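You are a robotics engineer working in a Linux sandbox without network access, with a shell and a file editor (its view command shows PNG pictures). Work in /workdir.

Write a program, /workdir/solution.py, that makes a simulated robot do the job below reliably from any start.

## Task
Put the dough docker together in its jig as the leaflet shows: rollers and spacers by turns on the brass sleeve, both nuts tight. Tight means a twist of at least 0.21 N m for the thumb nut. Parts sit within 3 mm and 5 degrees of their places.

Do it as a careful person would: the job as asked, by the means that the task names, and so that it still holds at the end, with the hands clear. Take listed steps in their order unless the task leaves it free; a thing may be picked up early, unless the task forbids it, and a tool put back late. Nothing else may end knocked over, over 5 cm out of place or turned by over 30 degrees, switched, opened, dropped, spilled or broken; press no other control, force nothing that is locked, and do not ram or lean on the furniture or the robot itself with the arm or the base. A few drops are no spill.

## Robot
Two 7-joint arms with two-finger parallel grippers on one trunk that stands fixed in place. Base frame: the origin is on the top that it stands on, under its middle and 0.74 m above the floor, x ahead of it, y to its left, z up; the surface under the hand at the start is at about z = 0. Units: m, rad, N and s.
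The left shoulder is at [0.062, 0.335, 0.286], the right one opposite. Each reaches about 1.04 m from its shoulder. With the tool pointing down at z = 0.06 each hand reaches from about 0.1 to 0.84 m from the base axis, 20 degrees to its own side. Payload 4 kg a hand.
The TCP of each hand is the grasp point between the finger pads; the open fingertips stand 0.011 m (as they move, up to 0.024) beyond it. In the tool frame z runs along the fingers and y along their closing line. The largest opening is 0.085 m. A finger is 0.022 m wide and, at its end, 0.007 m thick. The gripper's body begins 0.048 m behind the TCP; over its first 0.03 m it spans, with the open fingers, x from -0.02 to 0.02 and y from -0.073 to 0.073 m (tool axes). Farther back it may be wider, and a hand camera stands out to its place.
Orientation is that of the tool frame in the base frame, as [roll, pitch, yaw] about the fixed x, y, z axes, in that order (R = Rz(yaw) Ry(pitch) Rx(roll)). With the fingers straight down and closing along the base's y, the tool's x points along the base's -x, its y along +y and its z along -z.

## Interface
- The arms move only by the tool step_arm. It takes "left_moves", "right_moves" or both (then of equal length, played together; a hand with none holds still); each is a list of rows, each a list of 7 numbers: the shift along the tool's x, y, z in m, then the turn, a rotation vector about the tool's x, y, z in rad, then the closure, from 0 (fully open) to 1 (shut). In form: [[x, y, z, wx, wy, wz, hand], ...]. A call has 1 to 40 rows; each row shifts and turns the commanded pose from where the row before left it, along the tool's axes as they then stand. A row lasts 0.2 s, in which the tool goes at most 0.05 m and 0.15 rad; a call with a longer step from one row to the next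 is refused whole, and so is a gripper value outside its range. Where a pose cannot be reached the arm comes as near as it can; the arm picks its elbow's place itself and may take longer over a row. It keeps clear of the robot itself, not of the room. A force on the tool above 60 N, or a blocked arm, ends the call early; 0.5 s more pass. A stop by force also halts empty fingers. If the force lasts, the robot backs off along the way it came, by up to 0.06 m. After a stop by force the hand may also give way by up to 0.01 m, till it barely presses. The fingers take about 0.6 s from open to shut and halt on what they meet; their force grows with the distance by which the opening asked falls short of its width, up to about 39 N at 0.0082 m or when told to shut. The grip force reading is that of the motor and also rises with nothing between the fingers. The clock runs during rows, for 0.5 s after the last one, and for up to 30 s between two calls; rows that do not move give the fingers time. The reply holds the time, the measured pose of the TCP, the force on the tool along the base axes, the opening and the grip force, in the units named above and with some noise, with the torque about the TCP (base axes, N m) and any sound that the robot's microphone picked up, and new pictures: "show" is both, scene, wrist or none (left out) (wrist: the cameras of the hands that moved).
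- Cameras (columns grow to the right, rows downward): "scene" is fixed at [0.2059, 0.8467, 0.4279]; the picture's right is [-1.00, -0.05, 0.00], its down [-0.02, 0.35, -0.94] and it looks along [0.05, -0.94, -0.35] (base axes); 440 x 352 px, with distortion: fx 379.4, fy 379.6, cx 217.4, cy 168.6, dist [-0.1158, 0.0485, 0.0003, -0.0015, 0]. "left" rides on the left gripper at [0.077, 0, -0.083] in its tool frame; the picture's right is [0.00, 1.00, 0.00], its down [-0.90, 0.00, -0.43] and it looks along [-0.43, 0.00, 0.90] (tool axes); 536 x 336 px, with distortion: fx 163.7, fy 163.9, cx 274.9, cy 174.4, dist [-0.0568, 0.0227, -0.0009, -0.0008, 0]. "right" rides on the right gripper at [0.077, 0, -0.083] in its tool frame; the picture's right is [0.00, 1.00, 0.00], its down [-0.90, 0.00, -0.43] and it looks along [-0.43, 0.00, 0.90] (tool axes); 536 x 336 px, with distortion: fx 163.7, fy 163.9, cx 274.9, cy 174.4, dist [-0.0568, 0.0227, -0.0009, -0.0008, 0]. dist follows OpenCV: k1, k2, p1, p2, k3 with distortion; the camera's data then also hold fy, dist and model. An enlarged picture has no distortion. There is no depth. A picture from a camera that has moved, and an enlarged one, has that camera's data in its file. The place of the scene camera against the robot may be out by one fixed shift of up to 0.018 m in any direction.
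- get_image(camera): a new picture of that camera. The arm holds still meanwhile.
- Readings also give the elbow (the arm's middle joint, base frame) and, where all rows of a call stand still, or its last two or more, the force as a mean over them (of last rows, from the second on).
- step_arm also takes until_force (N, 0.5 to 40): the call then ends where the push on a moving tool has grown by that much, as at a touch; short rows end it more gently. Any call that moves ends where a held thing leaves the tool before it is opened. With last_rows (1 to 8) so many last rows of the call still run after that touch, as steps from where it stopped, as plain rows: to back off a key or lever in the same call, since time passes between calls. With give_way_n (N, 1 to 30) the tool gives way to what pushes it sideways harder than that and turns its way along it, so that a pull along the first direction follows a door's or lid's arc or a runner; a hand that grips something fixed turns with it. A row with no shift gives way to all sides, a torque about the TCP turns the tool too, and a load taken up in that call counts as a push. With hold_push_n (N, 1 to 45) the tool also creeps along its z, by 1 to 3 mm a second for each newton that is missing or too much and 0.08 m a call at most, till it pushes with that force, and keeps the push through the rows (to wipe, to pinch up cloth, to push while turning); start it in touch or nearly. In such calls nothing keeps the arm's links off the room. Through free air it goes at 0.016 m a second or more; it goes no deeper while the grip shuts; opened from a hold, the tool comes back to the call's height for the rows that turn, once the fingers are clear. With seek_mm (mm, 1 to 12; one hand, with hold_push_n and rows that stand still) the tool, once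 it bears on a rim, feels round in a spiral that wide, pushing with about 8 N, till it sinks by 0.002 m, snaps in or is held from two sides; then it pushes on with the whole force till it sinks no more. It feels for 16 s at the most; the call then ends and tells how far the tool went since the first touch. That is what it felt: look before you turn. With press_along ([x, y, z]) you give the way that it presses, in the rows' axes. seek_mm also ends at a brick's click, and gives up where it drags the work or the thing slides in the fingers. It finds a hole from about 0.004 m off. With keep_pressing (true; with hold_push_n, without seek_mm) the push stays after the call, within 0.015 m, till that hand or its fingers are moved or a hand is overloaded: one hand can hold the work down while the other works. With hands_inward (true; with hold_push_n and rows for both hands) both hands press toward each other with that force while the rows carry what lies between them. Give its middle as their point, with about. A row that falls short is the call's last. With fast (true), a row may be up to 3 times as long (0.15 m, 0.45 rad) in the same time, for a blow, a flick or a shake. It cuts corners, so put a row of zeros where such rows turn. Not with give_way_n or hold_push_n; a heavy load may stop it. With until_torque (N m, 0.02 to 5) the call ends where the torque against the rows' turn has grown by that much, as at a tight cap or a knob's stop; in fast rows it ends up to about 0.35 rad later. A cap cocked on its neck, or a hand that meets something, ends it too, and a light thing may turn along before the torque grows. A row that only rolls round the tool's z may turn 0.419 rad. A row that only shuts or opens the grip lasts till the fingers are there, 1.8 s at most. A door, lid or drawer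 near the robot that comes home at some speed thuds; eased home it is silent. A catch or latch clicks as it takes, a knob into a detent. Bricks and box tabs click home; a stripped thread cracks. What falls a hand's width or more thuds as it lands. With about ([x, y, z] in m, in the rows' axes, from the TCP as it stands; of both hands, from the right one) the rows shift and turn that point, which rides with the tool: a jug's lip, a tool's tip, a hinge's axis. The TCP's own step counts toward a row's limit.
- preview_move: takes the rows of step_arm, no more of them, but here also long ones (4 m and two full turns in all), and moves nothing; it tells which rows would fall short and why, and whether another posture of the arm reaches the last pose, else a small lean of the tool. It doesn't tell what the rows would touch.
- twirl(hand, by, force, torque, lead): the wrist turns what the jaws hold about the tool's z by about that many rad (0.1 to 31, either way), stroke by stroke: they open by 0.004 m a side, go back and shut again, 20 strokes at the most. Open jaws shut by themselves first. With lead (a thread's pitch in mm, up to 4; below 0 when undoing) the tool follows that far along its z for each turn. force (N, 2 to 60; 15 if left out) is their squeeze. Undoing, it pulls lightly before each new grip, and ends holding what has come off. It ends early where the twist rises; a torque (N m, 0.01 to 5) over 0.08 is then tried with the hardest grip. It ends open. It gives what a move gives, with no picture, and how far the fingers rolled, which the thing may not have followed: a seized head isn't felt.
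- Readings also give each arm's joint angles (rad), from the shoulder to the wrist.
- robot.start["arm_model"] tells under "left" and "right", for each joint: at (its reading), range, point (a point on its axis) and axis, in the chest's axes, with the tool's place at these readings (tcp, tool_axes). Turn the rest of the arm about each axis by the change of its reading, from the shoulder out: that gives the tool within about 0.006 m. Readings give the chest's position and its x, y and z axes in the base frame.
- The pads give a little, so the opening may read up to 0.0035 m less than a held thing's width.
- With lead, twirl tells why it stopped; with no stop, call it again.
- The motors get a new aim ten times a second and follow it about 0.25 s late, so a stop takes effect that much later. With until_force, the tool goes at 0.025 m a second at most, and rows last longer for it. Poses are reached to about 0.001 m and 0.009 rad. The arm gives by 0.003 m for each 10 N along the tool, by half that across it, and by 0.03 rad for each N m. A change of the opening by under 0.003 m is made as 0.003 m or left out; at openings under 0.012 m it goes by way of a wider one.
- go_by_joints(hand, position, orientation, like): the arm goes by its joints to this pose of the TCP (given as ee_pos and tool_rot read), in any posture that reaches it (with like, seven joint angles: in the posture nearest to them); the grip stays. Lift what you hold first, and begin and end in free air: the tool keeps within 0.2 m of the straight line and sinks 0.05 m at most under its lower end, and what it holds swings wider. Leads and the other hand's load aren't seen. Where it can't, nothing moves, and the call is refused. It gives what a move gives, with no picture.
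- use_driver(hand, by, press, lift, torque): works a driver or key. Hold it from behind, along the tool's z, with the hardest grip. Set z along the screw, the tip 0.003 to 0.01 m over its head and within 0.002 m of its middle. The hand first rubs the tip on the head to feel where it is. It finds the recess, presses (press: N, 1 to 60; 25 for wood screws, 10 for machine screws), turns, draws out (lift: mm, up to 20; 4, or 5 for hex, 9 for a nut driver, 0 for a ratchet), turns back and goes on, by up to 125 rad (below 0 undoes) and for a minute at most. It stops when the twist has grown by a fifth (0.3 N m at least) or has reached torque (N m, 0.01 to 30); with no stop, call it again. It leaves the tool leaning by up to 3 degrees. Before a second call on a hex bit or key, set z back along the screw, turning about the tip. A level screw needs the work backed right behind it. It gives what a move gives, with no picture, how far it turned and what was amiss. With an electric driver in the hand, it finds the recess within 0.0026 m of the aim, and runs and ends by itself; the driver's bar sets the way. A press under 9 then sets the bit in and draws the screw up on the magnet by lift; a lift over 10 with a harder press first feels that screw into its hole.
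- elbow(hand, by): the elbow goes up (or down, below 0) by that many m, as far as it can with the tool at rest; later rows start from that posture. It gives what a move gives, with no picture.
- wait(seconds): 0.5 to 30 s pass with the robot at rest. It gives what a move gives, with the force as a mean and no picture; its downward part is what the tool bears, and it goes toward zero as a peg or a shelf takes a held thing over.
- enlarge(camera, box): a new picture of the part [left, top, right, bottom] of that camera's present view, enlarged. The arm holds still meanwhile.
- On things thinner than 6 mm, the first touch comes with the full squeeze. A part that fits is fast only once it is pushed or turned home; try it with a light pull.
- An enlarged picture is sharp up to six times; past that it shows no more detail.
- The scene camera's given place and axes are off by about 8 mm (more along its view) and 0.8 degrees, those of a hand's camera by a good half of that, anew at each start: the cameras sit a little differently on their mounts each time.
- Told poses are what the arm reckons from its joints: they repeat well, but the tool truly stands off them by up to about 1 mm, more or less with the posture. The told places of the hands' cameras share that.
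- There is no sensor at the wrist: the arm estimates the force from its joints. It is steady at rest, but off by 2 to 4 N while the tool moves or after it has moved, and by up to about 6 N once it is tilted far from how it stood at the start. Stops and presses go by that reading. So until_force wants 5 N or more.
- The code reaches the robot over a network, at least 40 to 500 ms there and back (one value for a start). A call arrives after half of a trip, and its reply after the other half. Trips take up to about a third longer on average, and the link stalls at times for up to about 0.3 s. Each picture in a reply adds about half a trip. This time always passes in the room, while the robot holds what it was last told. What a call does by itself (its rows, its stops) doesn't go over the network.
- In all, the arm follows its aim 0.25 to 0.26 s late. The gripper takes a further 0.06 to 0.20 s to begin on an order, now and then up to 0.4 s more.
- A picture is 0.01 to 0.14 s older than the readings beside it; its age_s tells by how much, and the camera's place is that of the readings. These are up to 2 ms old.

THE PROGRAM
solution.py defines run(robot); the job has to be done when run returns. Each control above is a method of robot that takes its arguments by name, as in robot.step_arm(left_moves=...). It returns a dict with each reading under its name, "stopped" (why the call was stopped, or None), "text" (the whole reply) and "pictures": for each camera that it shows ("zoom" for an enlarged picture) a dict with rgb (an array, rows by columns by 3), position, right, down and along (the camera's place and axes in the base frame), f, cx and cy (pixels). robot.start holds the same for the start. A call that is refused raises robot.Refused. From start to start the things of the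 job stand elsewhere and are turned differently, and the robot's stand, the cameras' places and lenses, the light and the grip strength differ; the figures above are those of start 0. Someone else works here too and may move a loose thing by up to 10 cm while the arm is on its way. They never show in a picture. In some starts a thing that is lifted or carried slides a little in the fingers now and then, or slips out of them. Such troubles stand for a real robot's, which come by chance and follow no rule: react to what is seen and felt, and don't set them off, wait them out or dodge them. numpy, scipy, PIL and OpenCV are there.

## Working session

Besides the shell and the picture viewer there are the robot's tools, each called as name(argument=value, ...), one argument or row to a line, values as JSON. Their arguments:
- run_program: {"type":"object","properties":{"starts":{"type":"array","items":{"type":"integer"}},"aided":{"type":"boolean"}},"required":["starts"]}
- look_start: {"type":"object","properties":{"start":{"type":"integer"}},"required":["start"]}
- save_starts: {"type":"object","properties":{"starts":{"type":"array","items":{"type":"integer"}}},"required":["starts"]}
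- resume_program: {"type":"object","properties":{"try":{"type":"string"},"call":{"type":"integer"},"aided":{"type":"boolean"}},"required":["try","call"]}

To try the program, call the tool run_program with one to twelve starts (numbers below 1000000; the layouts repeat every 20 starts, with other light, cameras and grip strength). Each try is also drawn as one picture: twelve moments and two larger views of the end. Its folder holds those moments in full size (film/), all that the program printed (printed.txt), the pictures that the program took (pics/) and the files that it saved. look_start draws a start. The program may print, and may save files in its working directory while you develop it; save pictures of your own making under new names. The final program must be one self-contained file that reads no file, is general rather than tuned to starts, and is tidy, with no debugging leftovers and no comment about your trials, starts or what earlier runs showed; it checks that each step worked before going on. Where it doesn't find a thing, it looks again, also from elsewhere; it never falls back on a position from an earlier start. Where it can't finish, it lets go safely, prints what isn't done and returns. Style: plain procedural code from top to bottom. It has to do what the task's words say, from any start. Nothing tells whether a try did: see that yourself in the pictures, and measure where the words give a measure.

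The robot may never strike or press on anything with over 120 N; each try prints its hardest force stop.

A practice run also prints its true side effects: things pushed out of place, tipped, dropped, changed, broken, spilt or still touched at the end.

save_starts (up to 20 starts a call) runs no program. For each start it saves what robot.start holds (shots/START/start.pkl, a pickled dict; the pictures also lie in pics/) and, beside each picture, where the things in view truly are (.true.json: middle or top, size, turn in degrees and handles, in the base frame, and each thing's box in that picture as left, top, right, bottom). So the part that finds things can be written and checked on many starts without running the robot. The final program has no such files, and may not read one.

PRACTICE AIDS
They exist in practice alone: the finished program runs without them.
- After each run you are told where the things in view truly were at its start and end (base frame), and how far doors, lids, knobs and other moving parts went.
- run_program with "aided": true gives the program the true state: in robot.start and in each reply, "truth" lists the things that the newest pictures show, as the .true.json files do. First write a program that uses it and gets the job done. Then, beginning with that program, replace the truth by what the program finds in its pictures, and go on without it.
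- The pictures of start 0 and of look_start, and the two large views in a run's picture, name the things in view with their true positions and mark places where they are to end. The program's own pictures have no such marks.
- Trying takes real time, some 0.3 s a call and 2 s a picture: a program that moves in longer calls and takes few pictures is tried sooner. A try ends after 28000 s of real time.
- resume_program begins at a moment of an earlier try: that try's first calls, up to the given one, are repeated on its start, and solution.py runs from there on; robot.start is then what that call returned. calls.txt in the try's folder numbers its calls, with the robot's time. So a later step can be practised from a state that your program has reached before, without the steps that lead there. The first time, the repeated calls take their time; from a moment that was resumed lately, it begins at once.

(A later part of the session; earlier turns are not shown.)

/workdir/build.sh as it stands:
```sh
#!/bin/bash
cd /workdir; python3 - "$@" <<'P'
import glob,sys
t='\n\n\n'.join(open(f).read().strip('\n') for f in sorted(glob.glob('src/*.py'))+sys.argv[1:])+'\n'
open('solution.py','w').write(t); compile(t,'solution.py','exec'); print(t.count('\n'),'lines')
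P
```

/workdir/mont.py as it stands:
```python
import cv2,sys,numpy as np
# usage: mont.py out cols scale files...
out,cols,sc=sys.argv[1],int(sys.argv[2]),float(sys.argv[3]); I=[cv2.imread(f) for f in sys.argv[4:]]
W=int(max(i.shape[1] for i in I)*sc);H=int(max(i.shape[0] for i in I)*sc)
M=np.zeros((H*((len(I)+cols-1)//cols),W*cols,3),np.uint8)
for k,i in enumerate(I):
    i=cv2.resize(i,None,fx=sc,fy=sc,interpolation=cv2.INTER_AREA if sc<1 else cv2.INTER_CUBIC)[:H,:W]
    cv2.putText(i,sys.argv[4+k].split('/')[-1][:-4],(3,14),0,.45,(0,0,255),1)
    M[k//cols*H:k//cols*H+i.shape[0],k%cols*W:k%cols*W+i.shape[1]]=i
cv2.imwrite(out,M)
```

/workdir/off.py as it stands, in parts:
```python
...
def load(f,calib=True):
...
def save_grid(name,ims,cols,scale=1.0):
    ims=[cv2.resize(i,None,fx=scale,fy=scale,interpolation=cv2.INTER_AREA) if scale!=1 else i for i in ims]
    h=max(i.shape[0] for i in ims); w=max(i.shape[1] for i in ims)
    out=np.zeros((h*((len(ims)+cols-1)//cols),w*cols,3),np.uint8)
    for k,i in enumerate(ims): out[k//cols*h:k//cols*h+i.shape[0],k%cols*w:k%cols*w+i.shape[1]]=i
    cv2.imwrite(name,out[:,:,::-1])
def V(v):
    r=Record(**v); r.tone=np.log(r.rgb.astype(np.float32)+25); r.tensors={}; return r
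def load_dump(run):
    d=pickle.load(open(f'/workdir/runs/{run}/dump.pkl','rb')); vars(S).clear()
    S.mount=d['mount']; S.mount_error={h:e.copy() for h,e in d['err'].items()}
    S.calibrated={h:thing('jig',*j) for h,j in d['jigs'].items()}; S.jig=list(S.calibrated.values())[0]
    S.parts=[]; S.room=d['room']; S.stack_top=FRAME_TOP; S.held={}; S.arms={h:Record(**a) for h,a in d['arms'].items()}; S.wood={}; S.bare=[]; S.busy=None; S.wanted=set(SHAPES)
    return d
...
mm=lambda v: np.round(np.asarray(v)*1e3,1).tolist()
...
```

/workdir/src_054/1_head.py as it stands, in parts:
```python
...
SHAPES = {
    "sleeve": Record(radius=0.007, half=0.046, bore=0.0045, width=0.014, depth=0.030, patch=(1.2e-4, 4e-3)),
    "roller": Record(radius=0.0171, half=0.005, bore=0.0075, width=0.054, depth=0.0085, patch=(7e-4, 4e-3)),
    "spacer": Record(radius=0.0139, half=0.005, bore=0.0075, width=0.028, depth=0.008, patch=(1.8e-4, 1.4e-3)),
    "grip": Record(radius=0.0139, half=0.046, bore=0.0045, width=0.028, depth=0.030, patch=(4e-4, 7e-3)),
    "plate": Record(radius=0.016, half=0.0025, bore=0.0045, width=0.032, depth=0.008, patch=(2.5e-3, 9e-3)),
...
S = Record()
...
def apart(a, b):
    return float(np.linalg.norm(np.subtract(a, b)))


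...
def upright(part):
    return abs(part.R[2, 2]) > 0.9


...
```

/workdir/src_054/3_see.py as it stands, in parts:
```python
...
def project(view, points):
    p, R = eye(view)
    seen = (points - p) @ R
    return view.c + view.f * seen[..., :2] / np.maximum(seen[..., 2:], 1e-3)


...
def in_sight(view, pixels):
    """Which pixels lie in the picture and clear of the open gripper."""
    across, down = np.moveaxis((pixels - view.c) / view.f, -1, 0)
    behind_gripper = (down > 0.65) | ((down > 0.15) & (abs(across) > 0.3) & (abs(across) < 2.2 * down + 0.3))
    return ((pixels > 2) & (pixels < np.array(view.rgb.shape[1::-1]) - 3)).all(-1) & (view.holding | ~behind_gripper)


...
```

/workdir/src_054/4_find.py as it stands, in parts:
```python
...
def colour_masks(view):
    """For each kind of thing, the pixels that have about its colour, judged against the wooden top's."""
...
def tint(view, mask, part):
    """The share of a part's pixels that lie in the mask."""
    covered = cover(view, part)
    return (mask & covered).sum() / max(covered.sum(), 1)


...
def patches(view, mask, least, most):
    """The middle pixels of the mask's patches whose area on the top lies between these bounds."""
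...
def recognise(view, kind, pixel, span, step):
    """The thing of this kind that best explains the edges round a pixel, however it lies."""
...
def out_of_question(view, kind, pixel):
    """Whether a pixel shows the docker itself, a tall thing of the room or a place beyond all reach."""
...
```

```bash
cd /workdir; cat runs/054_start275/printed.txt; ls runs/054_start275/pics | tr '\n' ' ' | cut -c1-3000; echo; sed -n '1,70p' runs/054_start275/calls.txt | tr '\n' ';'; echo; cat off.py
```

```text
Stopped: no loose grip that can be taken is to be seen. Not done: grip, plate, nut, nut.
000_left.json 000_left.png 000_right.json 000_right.png 000_scene.json 000_scene.png 005_zoom.json 005_zoom.png 006_zoom.json 006_zoom.png 009_zoom.json 009_zoom.png 010_zoom.json 010_zoom.png 012_zoom.json 012_zoom.png 016_zoom.json 016_zoom.png 017_zoom.json 017_zoom.png 019_zoom.json 019_zoom.png 021_zoom.json 021_zoom.png 022_zoom.json 022_zoom.png 025_zoom.json 025_zoom.png 028_zoom.json 028_zoom.png 029_zoom.json 029_zoom.png 032_zoom.json 032_zoom.png 034_zoom.json 034_zoom.png 035_zoom.json 035_zoom.png 037_zoom.json 037_zoom.png 040_zoom.json 040_zoom.png 041_zoom.json 041_zoom.png 043_zoom.json 043_zoom.png 048_zoom.json 048_zoom.png 054_zoom.json 054_zoom.png 060_zoom.json 060_zoom.png 066_zoom.json 066_zoom.png 074_zoom.json 074_zoom.png 080_zoom.json 080_zoom.png 086_zoom.json 086_zoom.png 092_zoom.json 092_zoom.png 098_zoom.json 098_zoom.png 101_zoom.json 101_zoom.png 103_zoom.json 103_zoom.png 119_zoom.json 119_zoom.png 120_zoom.json 120_zoom.png 128_zoom.json 128_zoom.png 132_zoom.json 132_zoom.png 136_zoom.json 136_zoom.png 138_zoom.json 138_zoom.png 149_zoom.json 149_zoom.png 150_zoom.json 150_zoom.png 160_zoom.json 160_zoom.png 163_zoom.json 163_zoom.png 168_zoom.json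 168_zoom.png 171_zoom.json 171_zoom.png 173_zoom.json 173_zoom.png 184_zoom.json 184_zoom.png 185_zoom.json 185_zoom.png 195_zoom.json 195_zoom.png 200_zoom.json 200_zoom.png 203_zoom.json 203_zoom.png 205_zoom.json 205_zoom.png 216_zoom.json 216_zoom.png 217_zoom.json 217_zoom.png 227_zoom.json 227_zoom.png 230_zoom.json 230_zoom.png 234_zoom.json 234_zoom.png 237_zoom.json 237_zoom.png 239_zoom.json 239_zoom.png 250_zoom.json 250_zoom.png 251_zoom.json 251_zoom.png 261_zoom.json 261_zoom.png 265_zoom.json 265_zoom.png 269_zoom.json 269_zoom.png 271_zoom.json 271_zoom.png 281_zoom.json 281_zoom.png 282_zoom.json 282_zoom.png 292_zoom.json 292_zoom.png 295_zoom.json 295_zoom.png 299_zoom.json 299_zoom.png 302_zoom.json 302_zoom.png 305_zoom.json 305_zoom.png 315_zoom.json 315_zoom.png 316_zoom.json 316_zoom.png 324_zoom.json 324_zoom.png 329_zoom.json 329_zoom.png 332_zoom.json 332_zoom.png 334_zoom.json 334_zoom.png 345_zoom.json 345_zoom.png 346_zoom.json 346_zoom.png 353_zoom.json 353_zoom.png 356_zoom.json 356_zoom.png 362_zoom.json 362_zoom.png 365_zoom.json 365_zoom.png 367_zoom.json 367_zoom.png 377_zoom.json 377_zoom.png 378_zoom.json 378_zoom.png 386_zoom.json 386_zoom.png 390_zoom.json 390_zoom.png 394_zoom.json 394_zoom.png 396_zoom.json 396_zoom.png 407_zoom.json 407_zoom.png 408_zoom.json 408_zoom.png 415_zoom.json 415_zoom.png 418_zoom.json 418_zoom.png 423_zoom.json 423_zoom.png 426_zoom.json 426_zoom.png 429_zoom.json 429_zoom.png 431_zoom.json 431_zoom.png 435_zoom.json 435_zoom.png 437_zoom.json 437_zoom.png 446_zoom.json 446_zoom.png 449_zoom.json 449_zoom.png 451_zoom.json 451_zoom.png 453_zoom.json 453_zoom.png 456_zoom.json 456_zoom.png 458_zoom.json 458_zoom.png 462_zoom.json 462_zoom.png 463_zoom.json 463_zoom.png 465_zoom.json 465_zoom.png

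1 1.8 s step_arm;2 5.4 s go_by_joints;3 7.9 s go_by_joints;4 7.9 s enlarge;5 8.0 s enlarge;6 14.7 s go_by_joints;7 14.8 s enlarge;8 14.9 s enlarge;9 16.1 s step_arm;10 16.1 s enlarge;11 17.9 s go_by_joints;12 20.6 s go_by_joints;13 20.6 s enlarge;14 20.7 s enlarge;15 21.9 s step_arm;16 21.9 s enlarge;17 24.5 s go_by_joints;18 24.5 s enlarge;19 24.6 s enlarge;20 25.8 s step_arm;21 25.9 s enlarge;22 27.7 s go_by_joints;23 29.9 s go_by_joints;24 29.9 s enlarge;25 30.0 s enlarge;26 31.2 s step_arm;27 31.3 s enlarge;28 33.8 s go_by_joints;29 33.9 s enlarge;30 34.0 s enlarge;31 35.1 s step_arm;32 35.2 s enlarge;33 37.7 s go_by_joints;34 37.7 s enlarge;35 37.8 s enlarge;36 39.8 s step_arm;37 39.8 s enlarge;38 42.9 s go_by_joints;39 43.0 s preview_move;40 44.8 s step_arm;41 44.8 s enlarge;42 46.6 s step_arm;43 50.7 s go_by_joints;44 50.8 s preview_move;45 52.5 s step_arm;46 52.6 s enlarge;47 54.6 s step_arm;48 57.3 s go_by_joints;49 57.4 s preview_move;50 59.1 s step_arm;51 59.2 s enlarge;52 61.0 s step_arm;53 66.5 s go_by_joints;54 66.5 s preview_move;55 68.3 s step_arm;56 68.3 s enlarge;57 70.7 s step_arm;58 76.2 s go_by_joints;59 81.0 s go_by_joints;60 81.0 s preview_move;61 82.8 s step_arm;62 82.9 s enlarge;63 84.7 s step_arm;64 88.5 s go_by_joints;65 88.6 s preview_move;66 90.3 s step_arm;67 90.4 s enlarge;68 92.6 s step_arm;69 95.2 s go_by_joints;70 95.2 s preview_move;
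import glob,pickle,sys,os,time
import numpy as np, cv2
G={}
def load_src():
    t='\n\n'.join(open(f).read() for f in sorted(glob.glob('/workdir/src/*.py')))
    exec(compile(t,'src','exec'),globals())
load_src()
KINDS={'brass sleeve':'sleeve','wooden grip':'grip','pin roller':'roller','green spacer':'spacer','side plate':'plate','thumb nut':'nut'}
def surveys(): return sorted(glob.glob('/workdir/runs/01[45]_start*/survey.pkl'),key=lambda f:f.split('start')[1])
def load(f,calib=True):
    d=pickle.load(open(f,'rb')); vars(S).clear()
    S.mount=d['mount']; S.mount_error={h:(e.copy() if calib else e*0) for h,e in d['err'].items()}
    S.jig=thing('jig',*d['jig']); S.parts=[]; S.room=np.zeros((0,4)); S.stack_top=FRAME_TOP; S.held={}; S.arms={h:Record(**a) for h,a in d['arms'].items()}; S.placed=[]; S.wood={}; S.cleared=[]
    views=[]; truth=[]
    for v in d['views']:
        r=Record(**v); r.tone=np.log(r.rgb.astype(np.float32)+25); r.tensors={}; views.append(r)
        for t in v['truth']:
            if not any(o['name']==t['name'] and o['centre']==t['centre'] for o in truth): truth.append(t)
    return views,truth
def save_grid(name,ims,cols,scale=1.0):
    ims=[cv2.resize(i,None,fx=scale,fy=scale,interpolation=cv2.INTER_AREA) if scale!=1 else i for i in ims]
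    h=max(i.shape[0] for i in ims); w=max(i.shape[1] for i in ims)
    out=np.zeros((h*((len(ims)+cols-1)//cols),w*cols,3),np.uint8)
    for k,i in enumerate(ims): out[k//cols*h:k//cols*h+i.shape[0],k%cols*w:k%cols*w+i.shape[1]]=i
    cv2.imwrite(name,out[:,:,::-1])
def V(v):
    r=Record(**v); r.tone=np.log(r.rgb.astype(np.float32)+25); r.tensors={}; return r
def load_dump(run):
    d=pickle.load(open(f'/workdir/runs/{run}/dump.pkl','rb')); vars(S).clear()
    S.mount=d['mount']; S.mount_error={h:e.copy() for h,e in d['err'].items()}
    S.calibrated={h:thing('jig',*j) for h,j in d['jigs'].items()}; S.jig=list(S.calibrated.values())[0]
    S.parts=[]; S.room=d['room']; S.stack_top=FRAME_TOP; S.held={}; S.arms={h:Record(**a) for h,a in d['arms'].items()}; S.wood={}; S.bare=[]; S.busy=None; S.wanted=set(SHAPES)
    return d
def draw(v,things,im=None,col=(255,0,0)):
    im=v.rgb.copy() if im is None else im
    for t in things:
        pts=outline(v,t)[0] if not isinstance(t,np.ndarray) else t
        for u in project(v,pts):
            if abs(u).max()<2000: cv2.circle(im,tuple(np.round(u*16).astype(int).tolist()),12,col,-1,cv2.LINE_AA,4)
    return im
mm=lambda v: np.round(np.asarray(v)*1e3,1).tolist()
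def load_state(run,k):
    st=pickle.load(open(f'/workdir/runs/{run}/state_{k:02d}.pkl','rb')); vars(S).clear(); vars(S).update(st)
def showway(w):
    if w is None: print('  None'); return
    print('  ',w.hand,'cost',round(w.cost,2),'top',mm(w.top[0]),'lean',round(np.degrees(np.arccos(min(1,-w.top[1][2,2])))),'yaw',round(np.degrees(heading(w.top[1][:,0]))),'q',np.round(w.angles[0],2).tolist())
import json
from PIL import Image
def pic_view(path,hand='left'):
    j=json.load(open(path.replace('.png','.json'))); rgb=np.array(Image.open(path).convert('RGB'))
    return V(dict(hand=hand,p=np.array(j['position']),R=camera_axes(j),f=j['f'],c=np.array([j['cx'],j['cy']])-0.5,rgb=rgb,holding=False))
```

```bash
cd /workdir; cat dev/log.py; cat mkresume.py; cat reg.py
```

```text
import pickle, time as _time
_LOG=open('log.txt','w')
def say(*a): print(round(S.now['clock']),*a,file=_LOG,flush=True)
def mm(v): return np.round(np.asarray(v)*1e3,1).tolist()
def plain(v): return {k:x for k,x in vars(v).items() if k not in('tone','tensors')}
def overlay(name,v,things):
    im=v.rgb[:,:,::-1].copy()
    for t in things:
        for u in project(v,outline(v,t)[0]):
            if abs(u).max()<2000: cv2.circle(im,tuple(np.round(u*16).astype(int).tolist()),12,(0,0,255),-1,cv2.LINE_AA,4)
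    cv2.imwrite(f"o_{S.now['clock']:06.1f}_{name}.jpg",im)
def wrap(name,after,before=None):
    f=globals()[name]
    def g(*a,**k):
        b=before(*a,**k) if before else None
        r=f(*a,**k); after(r,b,*a,**k); return r
    globals()[name]=g
FITS=[]; DUMP=dict(pairs=None,tiles=[],calib=[],examine=[],hand=[],post=[])
def _f(r,b,views,part,*a,**k): FITS.append((views,part)); del FITS[:-40]
wrap('fit',_f)
def _call(r,b,control,**k):
    extra=[l for l in r['text'].split('\n') if l and not l.startswith(('left','right','chest','clock','stopped','fingers rolled','strokes','stops so far','hardest press'))]
    if control!='enlarge' and ((r['stopped'] and 'as much as was asked' not in r['stopped']) or extra or control=='twirl'): say('   !',control,r['stopped'],extra,mm(tool(S.busy or 'left')[0]),r.get('fingers rolled',''))
wrap('call',_call)
wrap('find_jig',lambda r,b: say('jig',mm(S.jig.p),round(np.degrees(heading(S.jig.R[:,0]))),round(FITS[-1][1].score,2)))
def _room(r,b,pairs): say('room',len(S.room)); DUMP['pairs']=[[plain(v) for v in p] for p in pairs]
wrap('map_room',_room)
def _fm(r,b,hand,views): DUMP['calib'].append([plain(v) for v in views]); say('calib',hand,mm(FITS[-1][1].p),np.round(S.mount_error[hand]*[1e3,1e3,1e3,57.3,57.3,57.3],2).tolist(),round(FITS[-1][1].score,2))
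wrap('fit_mount',_fm)
def _np(r,b,view,kinds):
    DUMP['tiles'].append(plain(view))
    if S.surveyed:
        new=[(p.kind,mm(p.p),round(p.score,2)) for p in S.parts if all(p is not o for o in b)]; gone=[(p.kind,mm(p.p)) for p in b if all(p is not o for o in S.parts)]
        if new or gone: say('  noted new',new,'gone',gone); overlay('note',view,S.parts)
wrap('note_parts',_np,lambda *a: list(S.parts))
def _sv(r,b): S.surveyed=True; DUMP['ntiles']=len(DUMP['tiles']); say('parts',*[f"{p.kind}{np.round(p.p*1e3).astype(int).tolist()}{'' if upright(p) else 'T'}:{p.score:.2f}" for p in sorted(S.parts,key=lambda p:p.kind)],'bare',len(S.bare))
wrap('survey',_sv,lambda: setattr(S,'surveyed',False))
def _ex(r,b,hand,part):
    views,seen=FITS[-1]; seen=part if r else seen; DUMP['examine'].append(([plain(v) for v in views],part.kind,b,seen.p,seen.R))
    say('examine',hand,part.kind,r,mm(seen.p),'moved',mm(seen.p-b),'tilt',round(np.degrees(np.arccos(np.clip(seen.R[2,2],-1,1)))),round(seen.score,2),'clutter',len(seen.clutter)); overlay('ex',views[0],[seen])
wrap('examine',_ex,lambda hand,part: part.p.copy())
wrap('grasp',lambda r,b,way,part: say('  grasp',r,'lean',round(np.degrees(np.arccos(min(1,-way.poses[1][1][2,2])))),'cost',round(way.cost,2),'w',opening(way.hand),S.now[way.hand+'_grip_force']))
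def _mh(r,h0,hand):
    h=S.held[hand]; v=FITS[-1][0][0]; DUMP['hand'].append((plain(v),h0.kind,h0.p,h0.R))
    say('  in hand',mm(h.p-h0.p),np.round(np.degrees(h0.R@turn_between(h0.R,h.R)),1).tolist(),'stay/slid',round(FITS[-2][1].score,2),round(FITS[-1][1].score,2),'w',opening(hand)); overlay('hand',v,[in_base(h,v.tool)])
wrap('measure_in_hand',_mh,lambda hand: S.held[hand])
wrap('find_posts',lambda r,b,hand,xs: say('  post',mm(S.jig.p-b)[:2],[round(f[1].score,2) for f in FITS[-len(xs):]]),lambda *a: S.jig.p.copy())
wrap('lower_onto_post',lambda r,b,hand,step: r or say('  NOT LOWERED',mm(tool(hand)[0])))
wrap('carry_across',lambda r,b,way: r or say('  high route',np.round(way.angles[1]-joints(way.hand),1).tolist()))
_call0=call
def call(control,**k):
    try: return _call0(control,**k)
    except S.robot.Refused as e:
        say('   ! REFUSED',control,k.get('hand'),str(e)[:60],mm(k.get('position',0)),np.round(k.get('like',0),1).tolist(),'from',np.round(joints(k.get('hand','left')),1).tolist()); raise
_ch=check_hold
def check_hold(hand):
    try: _ch(hand)
    except Slipped: say('  SLIPPED',S.held[hand].kind,mm(tool(hand)[0]),opening(hand)); raise
def _hp(r,b,hand,step):
    v,p=FITS[-1]; DUMP['post'].append((plain(v[0]),vars(step),S.jig.p,S.jig.R)); say('  on post',step.kind,r and mm(r),round(p.score,2)); overlay('on',v[0],[p])
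wrap('height_on_post',_hp)
wrap('feel_for_bore',lambda r,b,hand: say('  SEEK from',mm(b),'to',mm(tool(hand)[0])),lambda hand: tool(hand)[0])
def _mv(r,b,hand,poses,**k):
    if k.get('until_force')==8 and hand in S.held: say('    down to',mm(in_base(S.held[hand],tool(hand)).p[2]-underside(S.held[hand].kind)),'off',mm(tool(hand)[0]-poses[-1][0])[:2],'skew',mm(S.skew[hand]))
    elif k.get('hold_push_n'): say('    slide ended',mm(tool(hand)[0]),S.now[hand+'_wrist_force'])
    elif not r and not k.get('until_force'): say('   ! move short',mm(tool(hand)[0]),mm(poses[-1][0]),np.round(joints(hand),2).tolist())
wrap('move',_mv)
def _save(step):
    st={k:v for k,v in vars(S).items() if k not in('robot','now','lenses')}; st['lenses']={h:dict({k:S.lenses[h][k] for k in('f','cx','cy','dist')},shape=S.lenses[h]['rgb'].shape) for h in HANDS}
    S.count=st['count']=getattr(S,'count',-1)+1; st['now']={k:v for k,v in S.now.items() if k not in('pictures','truth','arm_model')}
    pickle.dump(st,open(f"state_{S.count:02d}.pkl",'wb')); say('STEP',S.count,step.kind,'at',S.now['clock'])
wrap('do_step',lambda *a: None,_save)
wrap('jiggle',lambda r,b,hand: say('  JIGGLED from',mm(b),'to',mm(tool(hand)[0]),S.now['stopped']),lambda hand: tool(hand)[0])
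wrap('screw_on',lambda r,b,*a: say('  screwed',r))
wrap('slide_clear',lambda r,b,part: say('  SLID',part.kind,mm(part.p),'to',mm(tool(S.busy)[0])))
wrap('set_down',lambda r,b,*a: say('  SET DOWN'))
wrap('press_down',lambda r,b,*a: say('  PRESSED'))
wrap('take',lambda r,b,step: r or say('  TAKE FAILED',step.kind))
wrap('plan_grasp',lambda r,b,part,step,refused,c: (r is None or refused) and say('  plan',part.kind,mm(part.p),r and r.hand,'refused',len(refused)))
_run=run
def run(robot):
    t0=_time.process_time()
    try: _run(robot)
    finally:
        say('END cpu',round(_time.process_time()-t0))
        DUMP.update(skew=S.skew,mount=S.mount,err=S.mount_error,jigs={h:(j.p,j.R) for h,j in S.calibrated.items()},arms={h:vars(a) for h,a in S.arms.items()},room=S.room)
        pickle.dump(DUMP,open('dump.pkl','wb'))
def _so(r,b,hand,step):
    if r and step.kind=='roller': say('    spun',round(np.degrees(wrapped(heading(r.R[:,0])-heading(S.jig.R[:,0])-step.turn,PIN_STEP)),1))
wrap('see_on_post',_so)
wrap('plan_turning',lambda r,b,step,spun,refused: say('  TURNING',r and (r.hand,round(r.cost,2),'lean',round(np.degrees(np.arccos(-r.top[1][2,2]))),'camup',r.top[1][2,0]>0,mm(r.poses[1][0])),len(refused)))
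def _sf(r,b,hand,width):
    if abs(width-0.052)<1e-4: say('    pinched',opening(hand),S.now[hand+'_grip_force'],S.now[hand+'_wrist_force'],mm(tool(hand)[0]))
wrap('set_fingers',_sf)
# python3 mkresume.py RUN STEP [extra dev files] -> builds solution.py that goes on from that step; prints the call number
import sys,pickle,base64,subprocess,zlib
run,k=sys.argv[1],int(sys.argv[2]); raw=open(f'runs/{run}/state_{k:02d}.pkl','rb').read(); st=pickle.loads(raw)
open('dev/resume.py','w').write('''import base64,zlib
_ST=pickle.loads(zlib.decompress(base64.b64decode("%s")))
def begin(robot):
    vars(S).update(_ST); S.robot=robot; S.count-=1
    for l in S.lenses.values(): l['rgb']=np.zeros(l['shape'])
    if abs(robot.start['clock']-S.now['clock'])>1:
        S.now.update(robot.start); S.aim={h:tool(h) for h in HANDS}; S.asked={h:opening(h) for h in HANDS}; S.missed=[at_height(S.jig.p,0)]
    S.surveyed=True
def survey(): pass
_leaflet=leaflet
def leaflet(): return _leaflet()[%d:%s]
'''%(base64.b64encode(zlib.compress(raw)).decode(),k,__import__('os').environ.get('UPTO','')))
subprocess.run(['./build.sh','dev/log.py','dev/resume.py']+sys.argv[3:])
print([l for l in open(f'runs/{run}/calls.txt') if abs(float(l.split()[1])-st['now']['clock'])<0.45])
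# offline regression: survey tiles of all runs against the layouts' truth
from off import *
import json,re
def truth(layout):
    T=[]
    for s in (layout,layout+20):
        for f in glob.glob(f'shots/{s}/**/*.true.json',recursive=True):
            j=json.load(open(f)); j=j if isinstance(j,list) else next(v for v in j.values() if isinstance(v,list))
            for t in j:
                k=KINDS.get(t['name']); p=np.array(t.get('centre') or t.get('middle'))
                if k and not any(o[0]==k and apart(o[1],p)<0.01 for o in T): T.append((k,p))
    return T
def runs(): return [r.split('/')[1] for r in sorted(glob.glob('runs/022*')+glob.glob('runs/03*')) if os.path.exists(r+'/state_00.pkl')]
def prepare(run):
    d=load_dump(run); S.parts=[]; map_room([[V(v) for v in p] for p in d['pairs']]); return d,truth(int(run.split('start')[1])%20)
if __name__=='__main__':
    for run in runs()[int(sys.argv[1])::2]:
        d,T=prepare(run); n0=len(d['room'])
        close=[(k,round(np.hypot(*(S.room[:,:2]-p[:2]).T).min()*1e3)) for k,p in T if np.hypot(*(S.room[:,:2]-p[:2]).T).min()<0.04]
        for t in d['tiles'][:d['ntiles']]: note_parts(V(t),SHAPES)
        miss=[f"{k}{np.round(p[:2]*1e3).astype(int).tolist()}" for k,p in T if not any(o.kind==k and apart(o.p[:2],p[:2])<0.02 for o in S.parts)]
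        extra=[f"{o.kind}{np.round(o.p*1e3).astype(int).tolist()}:{o.score:.2f}" for o in S.parts if not any(o.kind==k and apart(o.p[:2],p[:2])<0.02 for k,p in T)]
        print(run[:3],run[9:],len(T),'room',n0,len(S.room),close or '','MISS '+' '.join(miss) if miss else '','EXTRA '+' '.join(extra) if extra else '',flush=True)
```

```bash
cd /workdir; P=runs/054_start275/pics; python3 - <<'E'
import json,glob
for f in sorted(glob.glob('/workdir/runs/054_start275/pics/*_zoom.json')):
    n=int(f.split('/')[-1][:3])
    if n<45 or n>405:
        j=json.load(open(f)); print(n,[round(x,3) for x in j['position']],[round(x,2) for x in j['along']],round(j['f']))
E
sed -n '378,425p' runs/054_start275/calls.txt | tr '\n' ';'
```

```text
5 [0.281, 0.1, 0.484] [0.43, -0.0, -0.9] 156
6 [0.281, 0.1, 0.484] [0.43, -0.0, -0.9] 730
9 [0.206, 0.02, 0.443] [0.0, 0.43, -0.9] 399
10 [0.206, 0.02, 0.443] [0.0, 0.43, -0.9] 156
12 [0.256, 0.02, 0.443] [-0.0, 0.43, -0.9] 156
16 [0.206, -0.24, 0.443] [0.0, 0.43, -0.9] 398
17 [0.206, -0.24, 0.443] [0.0, 0.43, -0.9] 156
19 [0.156, -0.24, 0.444] [0.0, 0.43, -0.9] 156
21 [0.453, -0.179, 0.443] [-0.0, 0.43, -0.9] 355
22 [0.453, -0.18, 0.443] [-0.0, 0.43, -0.9] 156
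25 [0.402, -0.18, 0.444] [-0.0, 0.43, -0.9] 156
28 [0.506, 0.021, 0.443] [-0.0, 0.43, -0.9] 396
29 [0.506, 0.021, 0.443] [-0.0, 0.43, -0.9] 156
32 [0.455, 0.021, 0.443] [-0.0, 0.43, -0.9] 156
34 [0.618, 0.08, 0.443] [-0.0, 0.43, -0.9] 355
35 [0.617, 0.08, 0.443] [-0.0, 0.43, -0.9] 156
37 [0.567, 0.08, 0.443] [-0.0, 0.43, -0.9] 156
40 [0.547, -0.068, 0.444] [-0.0, 0.43, -0.9] 252
41 [0.547, -0.068, 0.444] [-0.0, 0.43, -0.9] 156
43 [0.498, -0.069, 0.443] [-0.0, 0.43, -0.9] 156
407 [0.484, -0.048, 0.25] [-0.41, 0.11, -0.9] 612
408 [0.484, -0.048, 0.25] [-0.41, 0.11, -0.9] 960
415 [0.53, -0.03, 0.269] [-0.42, -0.06, -0.9] 770
418 [0.52, -0.002, 0.269] [-0.37, -0.22, -0.9] 856
423 [0.309, -0.068, 0.413] [-0.0, 0.43, -0.9] 373
426 [0.301, -0.301, 0.413] [-0.0, 0.43, -0.9] 360
429 [0.659, -0.323, 0.412] [-0.0, 0.43, -0.9] 381
431 [0.596, -0.127, 0.412] [-0.0, 0.43, -0.9] 421
435 [0.114, 0.104, 0.412] [-0.3, 0.3, -0.9] 541
437 [0.061, -0.169, 0.411] [-0.0, 0.43, -0.9] 373
446 [0.261, -0.418, 0.412] [0.0, 0.43, -0.9] 376
449 [0.362, -0.417, 0.411] [0.0, 0.43, -0.9] 373
451 [0.36, -0.167, 0.411] [0.0, 0.43, -0.9] 376
453 [0.359, 0.083, 0.412] [0.0, 0.43, -0.9] 376
456 [0.64, 0.089, 0.413] [-0.0, 0.43, -0.9] 370
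458 [0.554, -0.094, 0.413] [-0.0, 0.43, -0.9] 319
462 [0.662, -0.416, 0.412] [-0.01, 0.43, -0.9] 373
463 [0.661, -0.417, 0.412] [-0.0, 0.43, -0.9] 379
465 [0.648, -0.265, 0.412] [-0.0, 0.43, -0.9] 463
468 [0.652, 0.142, 0.413] [-0.0, 0.43, -0.9] 326
378 509.8 s enlarge;379 512.3 s step_arm;380 519.0 s go_by_joints;381 520.4 s step_arm;382 520.5 s enlarge;383 522.8 s go_by_joints;384 525.8 s go_by_joints;385 525.8 s enlarge;386 533.0 s go_by_joints;387 536.7 s go_by_joints;388 536.7 s enlarge;389 539.7 s go_by_joints;390 539.7 s enlarge;391 544.9 s go_by_joints;392 548.4 s go_by_joints;393 548.4 s enlarge;394 552.7 s go_by_joints;395 552.8 s enlarge;396 557.9 s go_by_joints;397 561.9 s go_by_joints;398 565.0 s go_by_joints;399 570.8 s go_by_joints;400 575.0 s go_by_joints;401 575.1 s enlarge;402 577.3 s go_by_joints;403 577.3 s enlarge;404 580.8 s go_by_joints;405 580.8 s enlarge;406 584.0 s go_by_joints;407 584.0 s enlarge;408 590.7 s go_by_joints;409 595.0 s go_by_joints;410 595.1 s enlarge;411 599.2 s go_by_joints;412 599.2 s enlarge;413 607.3 s go_by_joints;414 611.0 s go_by_joints;415 611.0 s enlarge;416 611.5 s enlarge;417 614.5 s go_by_joints;418 614.5 s enlarge;419 622.1 s go_by_joints;420 626.2 s go_by_joints;421 626.2 s enlarge;
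```

```bash
cd /workdir; P=runs/054_start275/pics; python3 mont.py _m.png 2 0.9 $P/034_zoom.png $P/040_zoom.png $P/431_zoom.png $P/458_zoom.png $P/465_zoom.png $P/456_zoom.png
```

```text
(no output)
```

View /workdir/_m.png

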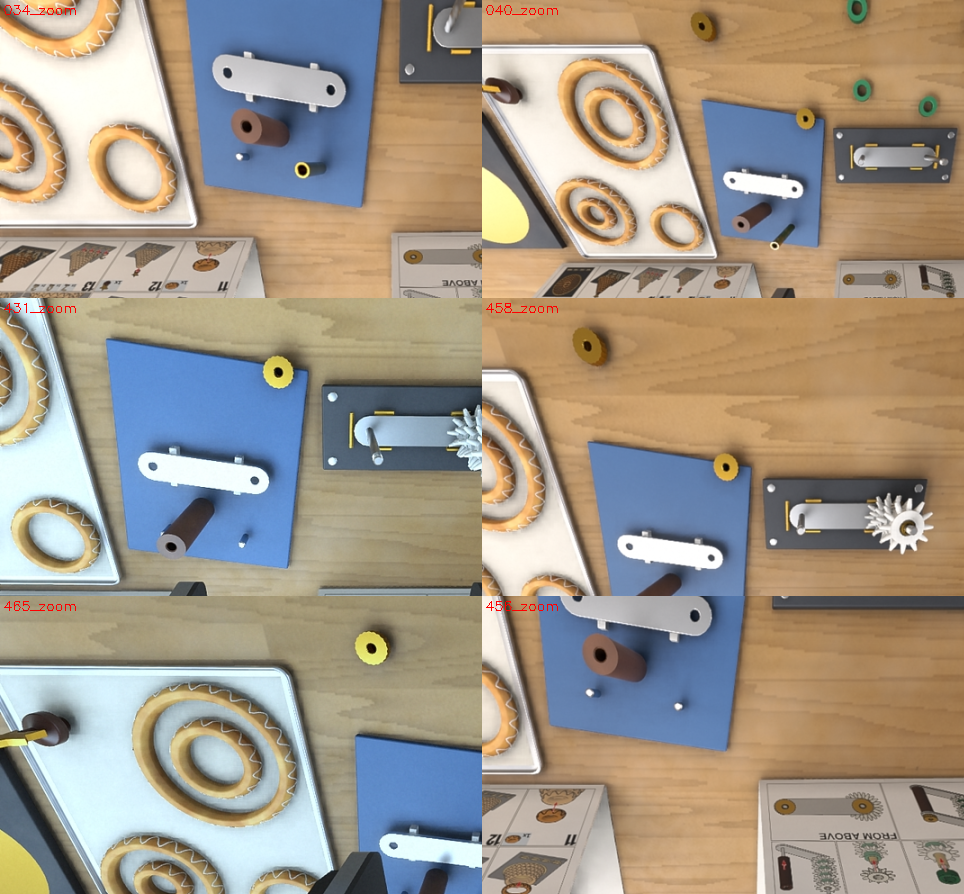

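```bash
cd /workdir; ls dev; cat dev/short.py; cat > dev/surveyonly.py <<'E'
def leaflet(): return []
E
./build.sh dev/log.py dev/surveyonly.py
```

```text
collect.py
drop.py
exp.py
log.py
middrop.py
neardrop.py
nuts.py
press.py
resume.py
rim.py
risetest.py
short.py
turn.py
twist.py
twist2.py
_leaflet=leaflet
def leaflet(): return _leaflet()[:3]
1849 lines
```

run_program(
  starts=[275,265],
  aided=true,
)

```text
start 275: the program ran to its end; ended at 123 s after 78 calls; force stops 0; side effects: none; picture: runs/055_start275/film.png
truly, at the start (base frame, m): brass sleeve middle [0.711, 0.092, 0.054], turned -8.0 degrees; wooden grip middle [0.758, 0.055, 0.054], turned 132.0 degrees; pin roller middle [0.179, -0.097, 0.005], turned 100.0 degrees; pin roller middle [0.325, -0.109, 0.005], turned -57.0 degrees; pin roller middle [0.165, 0.073, 0.005], turned 79.0 degrees; pin roller middle [0.329, 0.004, 0.005], turned -23.0 degrees; pin roller middle [0.275, 0.1, 0.005], turned 66.0 degrees; green spacer middle [0.399, -0.216, 0.005], turned -154.0 degrees; green spacer middle [0.572, -0.234, 0.005], turned -111.0 degrees; green spacer middle [0.458, -0.116, 0.005], turned -5.0 degrees; green spacer middle [0.566, -0.138, 0.005], turned -40.0 degrees; side plate middle [0.744, 0.006, 0.021], turned -8.0 degrees; thumb nut middle [0.657, -0.098, 0.015], turned 116.0 degrees; thumb nut middle [0.793, -0.213, 0.007], turned 9.0 degrees; docker leaflet middle [0.412, 0.265, 0.133], turned 1.0 degrees; docker frame middle [0.51, -0.04, 0.069], turned 0.0 degrees
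truly, at the end (base frame, m): brass sleeve middle [0.711, 0.092, 0.054], turned -8.0 degrees; wooden grip middle [0.758, 0.055, 0.054], turned 132.0 degrees; pin roller middle [0.179, -0.097, 0.005], turned 100.0 degrees; pin roller middle [0.325, -0.109, 0.005], turned -57.0 degrees; pin roller middle [0.165, 0.073, 0.005], turned 79.0 degrees; pin roller middle [0.329, 0.004, 0.005], turned -23.0 degrees; pin roller middle [0.275, 0.1, 0.005], turned 66.0 degrees; green spacer middle [0.399, -0.216, 0.005], turned -154.0 degrees; green spacer middle [0.572, -0.234, 0.005], turned -111.0 degrees; green spacer middle [0.458, -0.116, 0.005], turned -5.0 degrees; green spacer middle [0.566, -0.138, 0.005], turned -40.0 degrees; side plate middle [0.744, 0.006, 0.021], turned -8.0 degrees; thumb nut middle [0.657, -0.098, 0.015], turned 116.0 degrees; thumb nut middle [0.793, -0.213, 0.007], turned 9.0 degrees; docker frame middle [0.51, -0.04, 0.069], turned 0.0 degrees; docker leaflet middle [0.412, 0.265, 0.133], turned 1.0 degrees

start 265: the program ran to its end; ended at 143 s after 79 calls; force stops 0; side effects: none; picture: runs/055_start265/film.png
truly, at the start (base frame, m): brass sleeve middle [0.406, -0.265, 0.054], turned -91.0 degrees; wooden grip middle [0.143, -0.418, 0.013], turned 96.0 degrees; pin roller middle [0.204, 0.258, 0.005], turned 168.0 degrees; pin roller middle [0.106, 0.073, 0.005], turned -69.0 degrees; pin roller middle [0.399, 0.329, 0.005], turned -149.0 degrees; pin roller middle [0.446, -0.001, 0.005], turned -60.0 degrees; pin roller middle [0.325, 0.19, 0.005], turned -46.0 degrees; green spacer middle [0.355, 0.07, 0.005], turned -149.0 degrees; green spacer middle [0.218, 0.13, 0.005], turned -128.0 degrees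; green spacer middle [0.127, -0.07, 0.005], turned 113.0 degrees; green spacer middle [0.191, -0.047, 0.005], turned -139.0 degrees; side plate middle [0.326, -0.309, 0.021], turned -91.0 degrees; thumb nut middle [0.154, -0.2, 0.007], turned -63.0 degrees; thumb nut middle [0.216, -0.326, 0.015], turned -101.0 degrees; docker leaflet middle [0.619, 0.168, 0.133], turned -89.0 degrees; docker frame middle [0.31, -0.06, 0.069], turned -90.0 degrees
truly, at the end (base frame, m): brass sleeve middle [0.406, -0.265, 0.054], turned -91.0 degrees; wooden grip middle [0.143, -0.418, 0.013], turned 96.0 degrees; pin roller middle [0.204, 0.258, 0.005], turned 168.0 degrees; pin roller middle [0.106, 0.073, 0.005], turned -69.0 degrees; pin roller middle [0.399, 0.329, 0.005], turned -149.0 degrees; pin roller middle [0.446, -0.001, 0.005], turned -60.0 degrees; pin roller middle [0.325, 0.19, 0.005], turned -46.0 degrees; green spacer middle [0.355, 0.07, 0.005], turned -149.0 degrees; green spacer middle [0.218, 0.13, 0.005], turned -128.0 degrees; green spacer middle [0.127, -0.07, 0.005], turned 113.0 degrees; green spacer middle [0.191, -0.047, 0.005], turned -139.0 degrees; side plate middle [0.326, -0.309, 0.021], turned -91.0 degrees; thumb nut middle [0.154, -0.2, 0.007], turned -63.0 degrees; thumb nut middle [0.216, -0.326, 0.015], turned -101.0 degrees; docker frame middle [0.31, -0.06, 0.069], turned -90.0 degrees; chocolate star topper middle [0.215, -0.675, 0.039], turned -90.0 degrees
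```

```bash
cd /workdir; cp solution_054.py solution.py; cat runs/055_start275/log.txt runs/055_start265/log.txt | cut -c1-900
```

```text
8 jig [508.1, -32.8, 0.0] -180 0.39
38 room 519
67 calib left [509.7, -40.3, 0.1] [-6.15, 2.07, 3.32, 0.03, -0.21, -0.03] 0.83
105 calib right [510.1, -41.1, 0.1] [0.49, 1.38, -6.03, -0.04, 0.3, -0.25] 0.84
105 room 528
105 parts nut[658, -98, 12]:0.87 nut[792, -212, 11]:0.82 nut[921, 95, 31]:0.60 plate[744, 6, 20]:0.91 roller[276, 99, 8]:0.79 roller[165, 73, 8]:0.78 roller[328, 5, 7]:0.80 roller[179, -97, 8]:0.76 roller[324, -109, 7]:0.77 sleeve[712, 93, 51]:0.92 spacer[459, -115, 7]:0.92 spacer[399, -216, 6]:0.94 spacer[565, -137, 7]:0.93 spacer[571, -233, 7]:0.93 bare 59
123 END cpu 19
13 jig [300.1, -64.7, 0.0] 90 0.45
50 room 527
84 calib right [310.3, -60.3, 0.1] [1.32, -2.5, 4.44, -0.15, 0.4, -0.36] 0.82
126 calib left [310.4, -59.4, 0.0] [4.65, 4.46, 7.67, -0.41, -0.23, 0.51] 0.83
126 room 504
126 parts grip[141, -405, 17]T:0.71 nut[217, -328, 15]:0.92 nut[153, -198, 12]:0.87 nut[250, -516, 19]T:0.60 roller[443, 2, 8]:0.81 roller[399, 329, 8]:0.80 roller[328, 187, 9]:0.81 roller[206, 259, 8]:0.77 roller[109, 73, 7]:0.81 sleeve[405, -266, 51]:0.93 spacer[357, 71, 6]:0.93 spacer[219, 131, 6]:0.92 spacer[192, -46, 7]:0.91 spacer[128, -69, 6]:0.93 bare 62
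143 END cpu 18
```

```bash
cd /workdir; cat > _a.py <<'E'
from off import *
d=load_dump('055_start275')
g=np.array([0.758,0.055,0.054])
print('room near', [mm(c) for c in S.room if apart(c[:2],g[:2])<0.06])
ims=[]
for t in d['tiles']:
    v=V(t); m=colour_masks(v)
    px=project(v,g)
    if not in_sight(v,px): continue
    print(v.hand,'pixel',px.round(),'wood',S.wood[v.hand].round(2))
    ps=patches(v,m['grip'],*SHAPES['grip'].patch); print(' patches',[p.round().tolist() for p in ps])
    for p in ps:
        if apart(p,px)<60:
            print('  ooq',out_of_question(v,'grip',p))
            part=recognise(v,'grip',p,0.014,0.002); print('  ',mm(part.p),part.score,upright(part),tint(v,m['grip'],part), out_of_question(v,'grip',project(v,part.p)))
    im=v.rgb.copy(); im[m['grip']]=(255,0,255); ims+=[v.rgb,im]
save_grid('_m.png',ims,2,0.9)
E
python3 _a.py
```

```text
room near [[750.0, 60.0, 117.7, 11.0], [750.0, 75.0, 112.6, 11.0]]
left pixel [294. 145.] wood [ 5.05  0.21 -0.3 ]
 patches [[228.0, 293.0], [14.0, 289.0], [130.0, 196.0], [287.0, 144.0]]
  ooq True
   [758.7, 54.7, 51.2] 0.9149488301243004 True 0.6330864197530864 True
left pixel [300. 239.] wood [ 5.01  0.22 -0.34]
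 patches [[266.0, 314.0], [135.0, 313.0], [94.0, 315.0], [504.0, 283.0], [207.0, 262.0], [122.0, 241.0], [303.0, 237.0], [138.0, 232.0], [113.0, 246.0], [136.0, 137.0], [24.0, 99.0], [125.0, 141.0], [246.0, 30.0]]
  ooq True
   [760.0, 56.7, 49.7] 0.8779394590327573 True 0.42294322132097334 True
```

```bash
cd /workdir; python3 - <<'E'
import json,glob
calls=[l.split() for l in open('/workdir/runs/054_start265/calls.txt')]
en=[c for c in calls if c[3]=='enlarge']
fs=sorted(glob.glob('/workdir/runs/054_start265/pics/*_zoom.json'))
print(len(en),len(fs),calls[-1])
for c,f in zip(en,fs):
    n=int(f.split('/')[-1][:3])
    if int(c[0])>390:
        j=json.load(open(f)); print(c[0],c[1],n,[round(x,3) for x in j['position']],[round(x,2) for x in j['along']],round(j['f']))
E
sed -n '420,560p' runs/054_start265/calls.txt | sed 's/ s / /; s/step_arm/st/; s/go_by_joints/GO/; s/preview_move/pv/; s/enlarge/PIC/' | tr '\n' ';'; ls runs/054_start265/film
```

```text
127 127 ['581', '1299.1', 's', 'step_arm']
394 601.0 436 [0.371, 0.041, 0.267] [-0.34, -0.26, -0.9] 916
397 602.6 439 [0.372, 0.042, 0.267] [-0.34, -0.26, -0.9] 916
401 614.1 443 [0.165, -0.401, 0.441] [-0.2, -0.03, -0.98] 416
405 621.9 448 [0.165, -0.401, 0.208] [-0.2, -0.03, -0.98] 343
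407 623.5 450 [0.164, -0.402, 0.268] [-0.2, -0.03, -0.98] 382
417 646.0 460 [0.348, -0.204, 0.218] [-0.37, 0.9, -0.25] 301
418 646.4 461 [0.348, -0.204, 0.218] [-0.37, 0.9, -0.25] 927
427 664.9 471 [0.366, -0.06, 0.266] [-0.31, -0.3, -0.9] 770
431 673.9 475 [0.327, -0.234, 0.412] [-0.01, -0.43, -0.9] 373
434 677.5 478 [0.327, -0.233, 0.181] [-0.01, -0.43, -0.9] 300
436 679.0 480 [0.327, -0.234, 0.241] [-0.01, -0.43, -0.9] 335
446 694.1 491 [0.279, 0.017, 0.247] [-0.0, -0.43, -0.9] 258
447 694.6 492 [0.279, 0.017, 0.247] [-0.0, -0.43, -0.9] 942
448 694.9 493 [0.279, 0.017, 0.247] [-0.0, -0.43, -0.9] 930
455 703.2 500 [0.31, 0.017, 0.267] [0.0, -0.43, -0.9] 330
460 719.5 505 [0.219, -0.237, 0.413] [-0.38, 0.21, -0.9] 435
463 723.6 508 [0.218, -0.237, 0.176] [-0.37, 0.21, -0.9] 793
465 725.2 510 [0.218, -0.237, 0.236] [-0.37, 0.21, -0.9] 758
477 740.7 523 [0.229, -0.2, 0.172] [-0.43, -0.01, -0.9] 690
479 742.3 525 [0.23, -0.199, 0.233] [-0.43, -0.01, -0.9] 654
482 755.4 528 [0.075, -0.2, 0.413] [0.43, -0.01, -0.9] 373
484 763.9 530 [0.094, -0.205, 0.425] [0.23, -0.13, -0.96] 484
489 779.8 536 [0.241, -0.24, 0.162] [-0.56, -0.15, -0.82] 717
491 781.3 538 [0.241, -0.24, 0.222] [-0.56, -0.15, -0.81] 651
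501 796.3 548 [0.351, 0.036, 0.242] [-0.42, -0.41, -0.81] 849
502 796.8 549 [0.351, 0.035, 0.242] [-0.42, -0.41, -0.81] 962
509 805.5 556 [0.379, 0.022, 0.269] [-0.39, -0.16, -0.91] 870
532 1031.2 583 [0.259, -0.064, 0.269] [0.28, 0.32, -0.9] 965
537 1040.9 588 [0.161, -0.326, 0.413] [0.21, 0.37, -0.9] 388
540 1044.1 591 [0.177, -0.395, 0.177] [0.22, 0.37, -0.9] 793
542 1045.6 593 [0.177, -0.395, 0.237] [0.22, 0.37, -0.9] 747
552 1060.2 603 [0.307, -0.159, 0.256] [0.0, 0.43, -0.9] 800
553 1060.6 604 [0.307, -0.16, 0.256] [0.01, 0.43, -0.9] 964
560 1068.7 611 [0.308, -0.193, 0.268] [0.01, 0.43, -0.9] 817
580 1296.9 634 [0.277, -0.186, 0.268] [0.18, 0.39, -0.9] 884
420 653.8 st;421 655.2 st;422 656.7 st;423 659.2 st;424 662.6 GO;425 662.8 pv;426 664.7 st;427 664.9 PIC;428 667.1 st;429 672.0 GO;430 673.7 st;431 673.9 PIC;432 674.6 pv;433 677.3 st;434 677.5 PIC;435 678.8 st;436 679.0 PIC;437 679.8 pv;438 681.3 st;439 683.0 st;440 684.2 st;441 685.9 st;442 687.6 st;443 689.5 st;444 689.6 pv;445 693.9 st;446 694.1 PIC;447 694.6 PIC;448 694.9 PIC;449 696.5 st;450 698.7 st;451 700.2 st;452 701.7 st;453 701.9 pv;454 703.0 st;455 703.2 PIC;456 705.5 st;457 710.4 GO;458 717.7 GO;459 719.3 st;460 719.5 PIC;461 721.0 pv;462 723.5 st;463 723.6 PIC;464 725.0 st;465 725.2 PIC;466 725.7 pv;467 727.1 st;468 728.8 st;469 730.1 st;470 731.7 st;471 733.4 st;472 735.1 st;473 736.5 st;474 738.2 st;475 738.5 pv;476 740.6 st;477 740.7 PIC;478 742.1 st;479 742.3 PIC;480 745.5 st;481 755.2 GO;482 755.4 PIC;483 763.7 GO;484 763.9 PIC;485 764.4 pv;486 776.6 GO;487 776.8 pv;488 779.6 st;489 779.8 PIC;490 781.1 st;491 781.3 PIC;492 781.9 pv;493 783.3 st;494 785.0 st;495 786.3 st;496 787.9 st;497 789.6 st;498 791.5 st;499 791.7 pv;500 796.1 st;501 796.3 PIC;502 796.8 PIC;503 798.4 st;504 800.3 st;505 801.8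 st;506 803.3 st;507 803.5 pv;508 805.4 st;509 805.5 PIC;510 805.9 pv;511 806.9 st;512 808.2 st;513 810.5 st;514 858.8 twirl;515 859.9 st;516 908.5 twirl;517 909.6 st;518 967.4 twirl;519 968.4 st;520 994.3 twirl;521 995.4 st;522 1007.0 twirl;523 1008.0 st;524 1019.4 twirl;525 1020.7 st;526 1022.0 st;527 1023.9 GO;528 1026.0 st;529 1029.0 GO;530 1029.2 pv;531 1031.1 st;532 1031.2 PIC;533 1033.9 GO;534 1036.0 st;535 1039.0 GO;536 1040.7 st;537 1040.9 PIC;538 1041.3 pv;539 1044.0 st;540 1044.1 PIC;541 1045.5 st;542 1045.6 PIC;543 1046.1 pv;544 1047.6 st;545 1049.3 st;546 1050.5 st;547 1052.2 st;548 1053.7 st;549 1055.6 st;550 1055.8 pv;551 1060.1 st;552 1060.2 PIC;553 1060.6 PIC;554 1062.2 st;555 1064.3 st;556 1065.8 st;557 1067.2 st;558 1067.4 pv;559 1068.5 st;560 1068.7 PIC;00_0s.png
01_41s.png
02_93s.png
03_124s.png
04_195s.png
05_275s.png
06_383s.png
07_524s.png
08_727s.png
09_908s.png
10_1074s.png
11_1299s.png
```

```bash
cd /workdir; P=runs/054_start265; python3 mont.py _m.png 3 0.75 $P/film/06_383s.png $P/film/07_524s.png $P/film/08_727s.png $P/film/09_908s.png $P/film/10_1074s.png $P/film/11_1299s.png $P/pics/443_zoom.png $P/pics/448_zoom.png $P/pics/588_zoom.png; python3 -c "
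from PIL import Image; print(Image.open('/workdir/_m.png').size)"
```

```text
(1440, 900)
```

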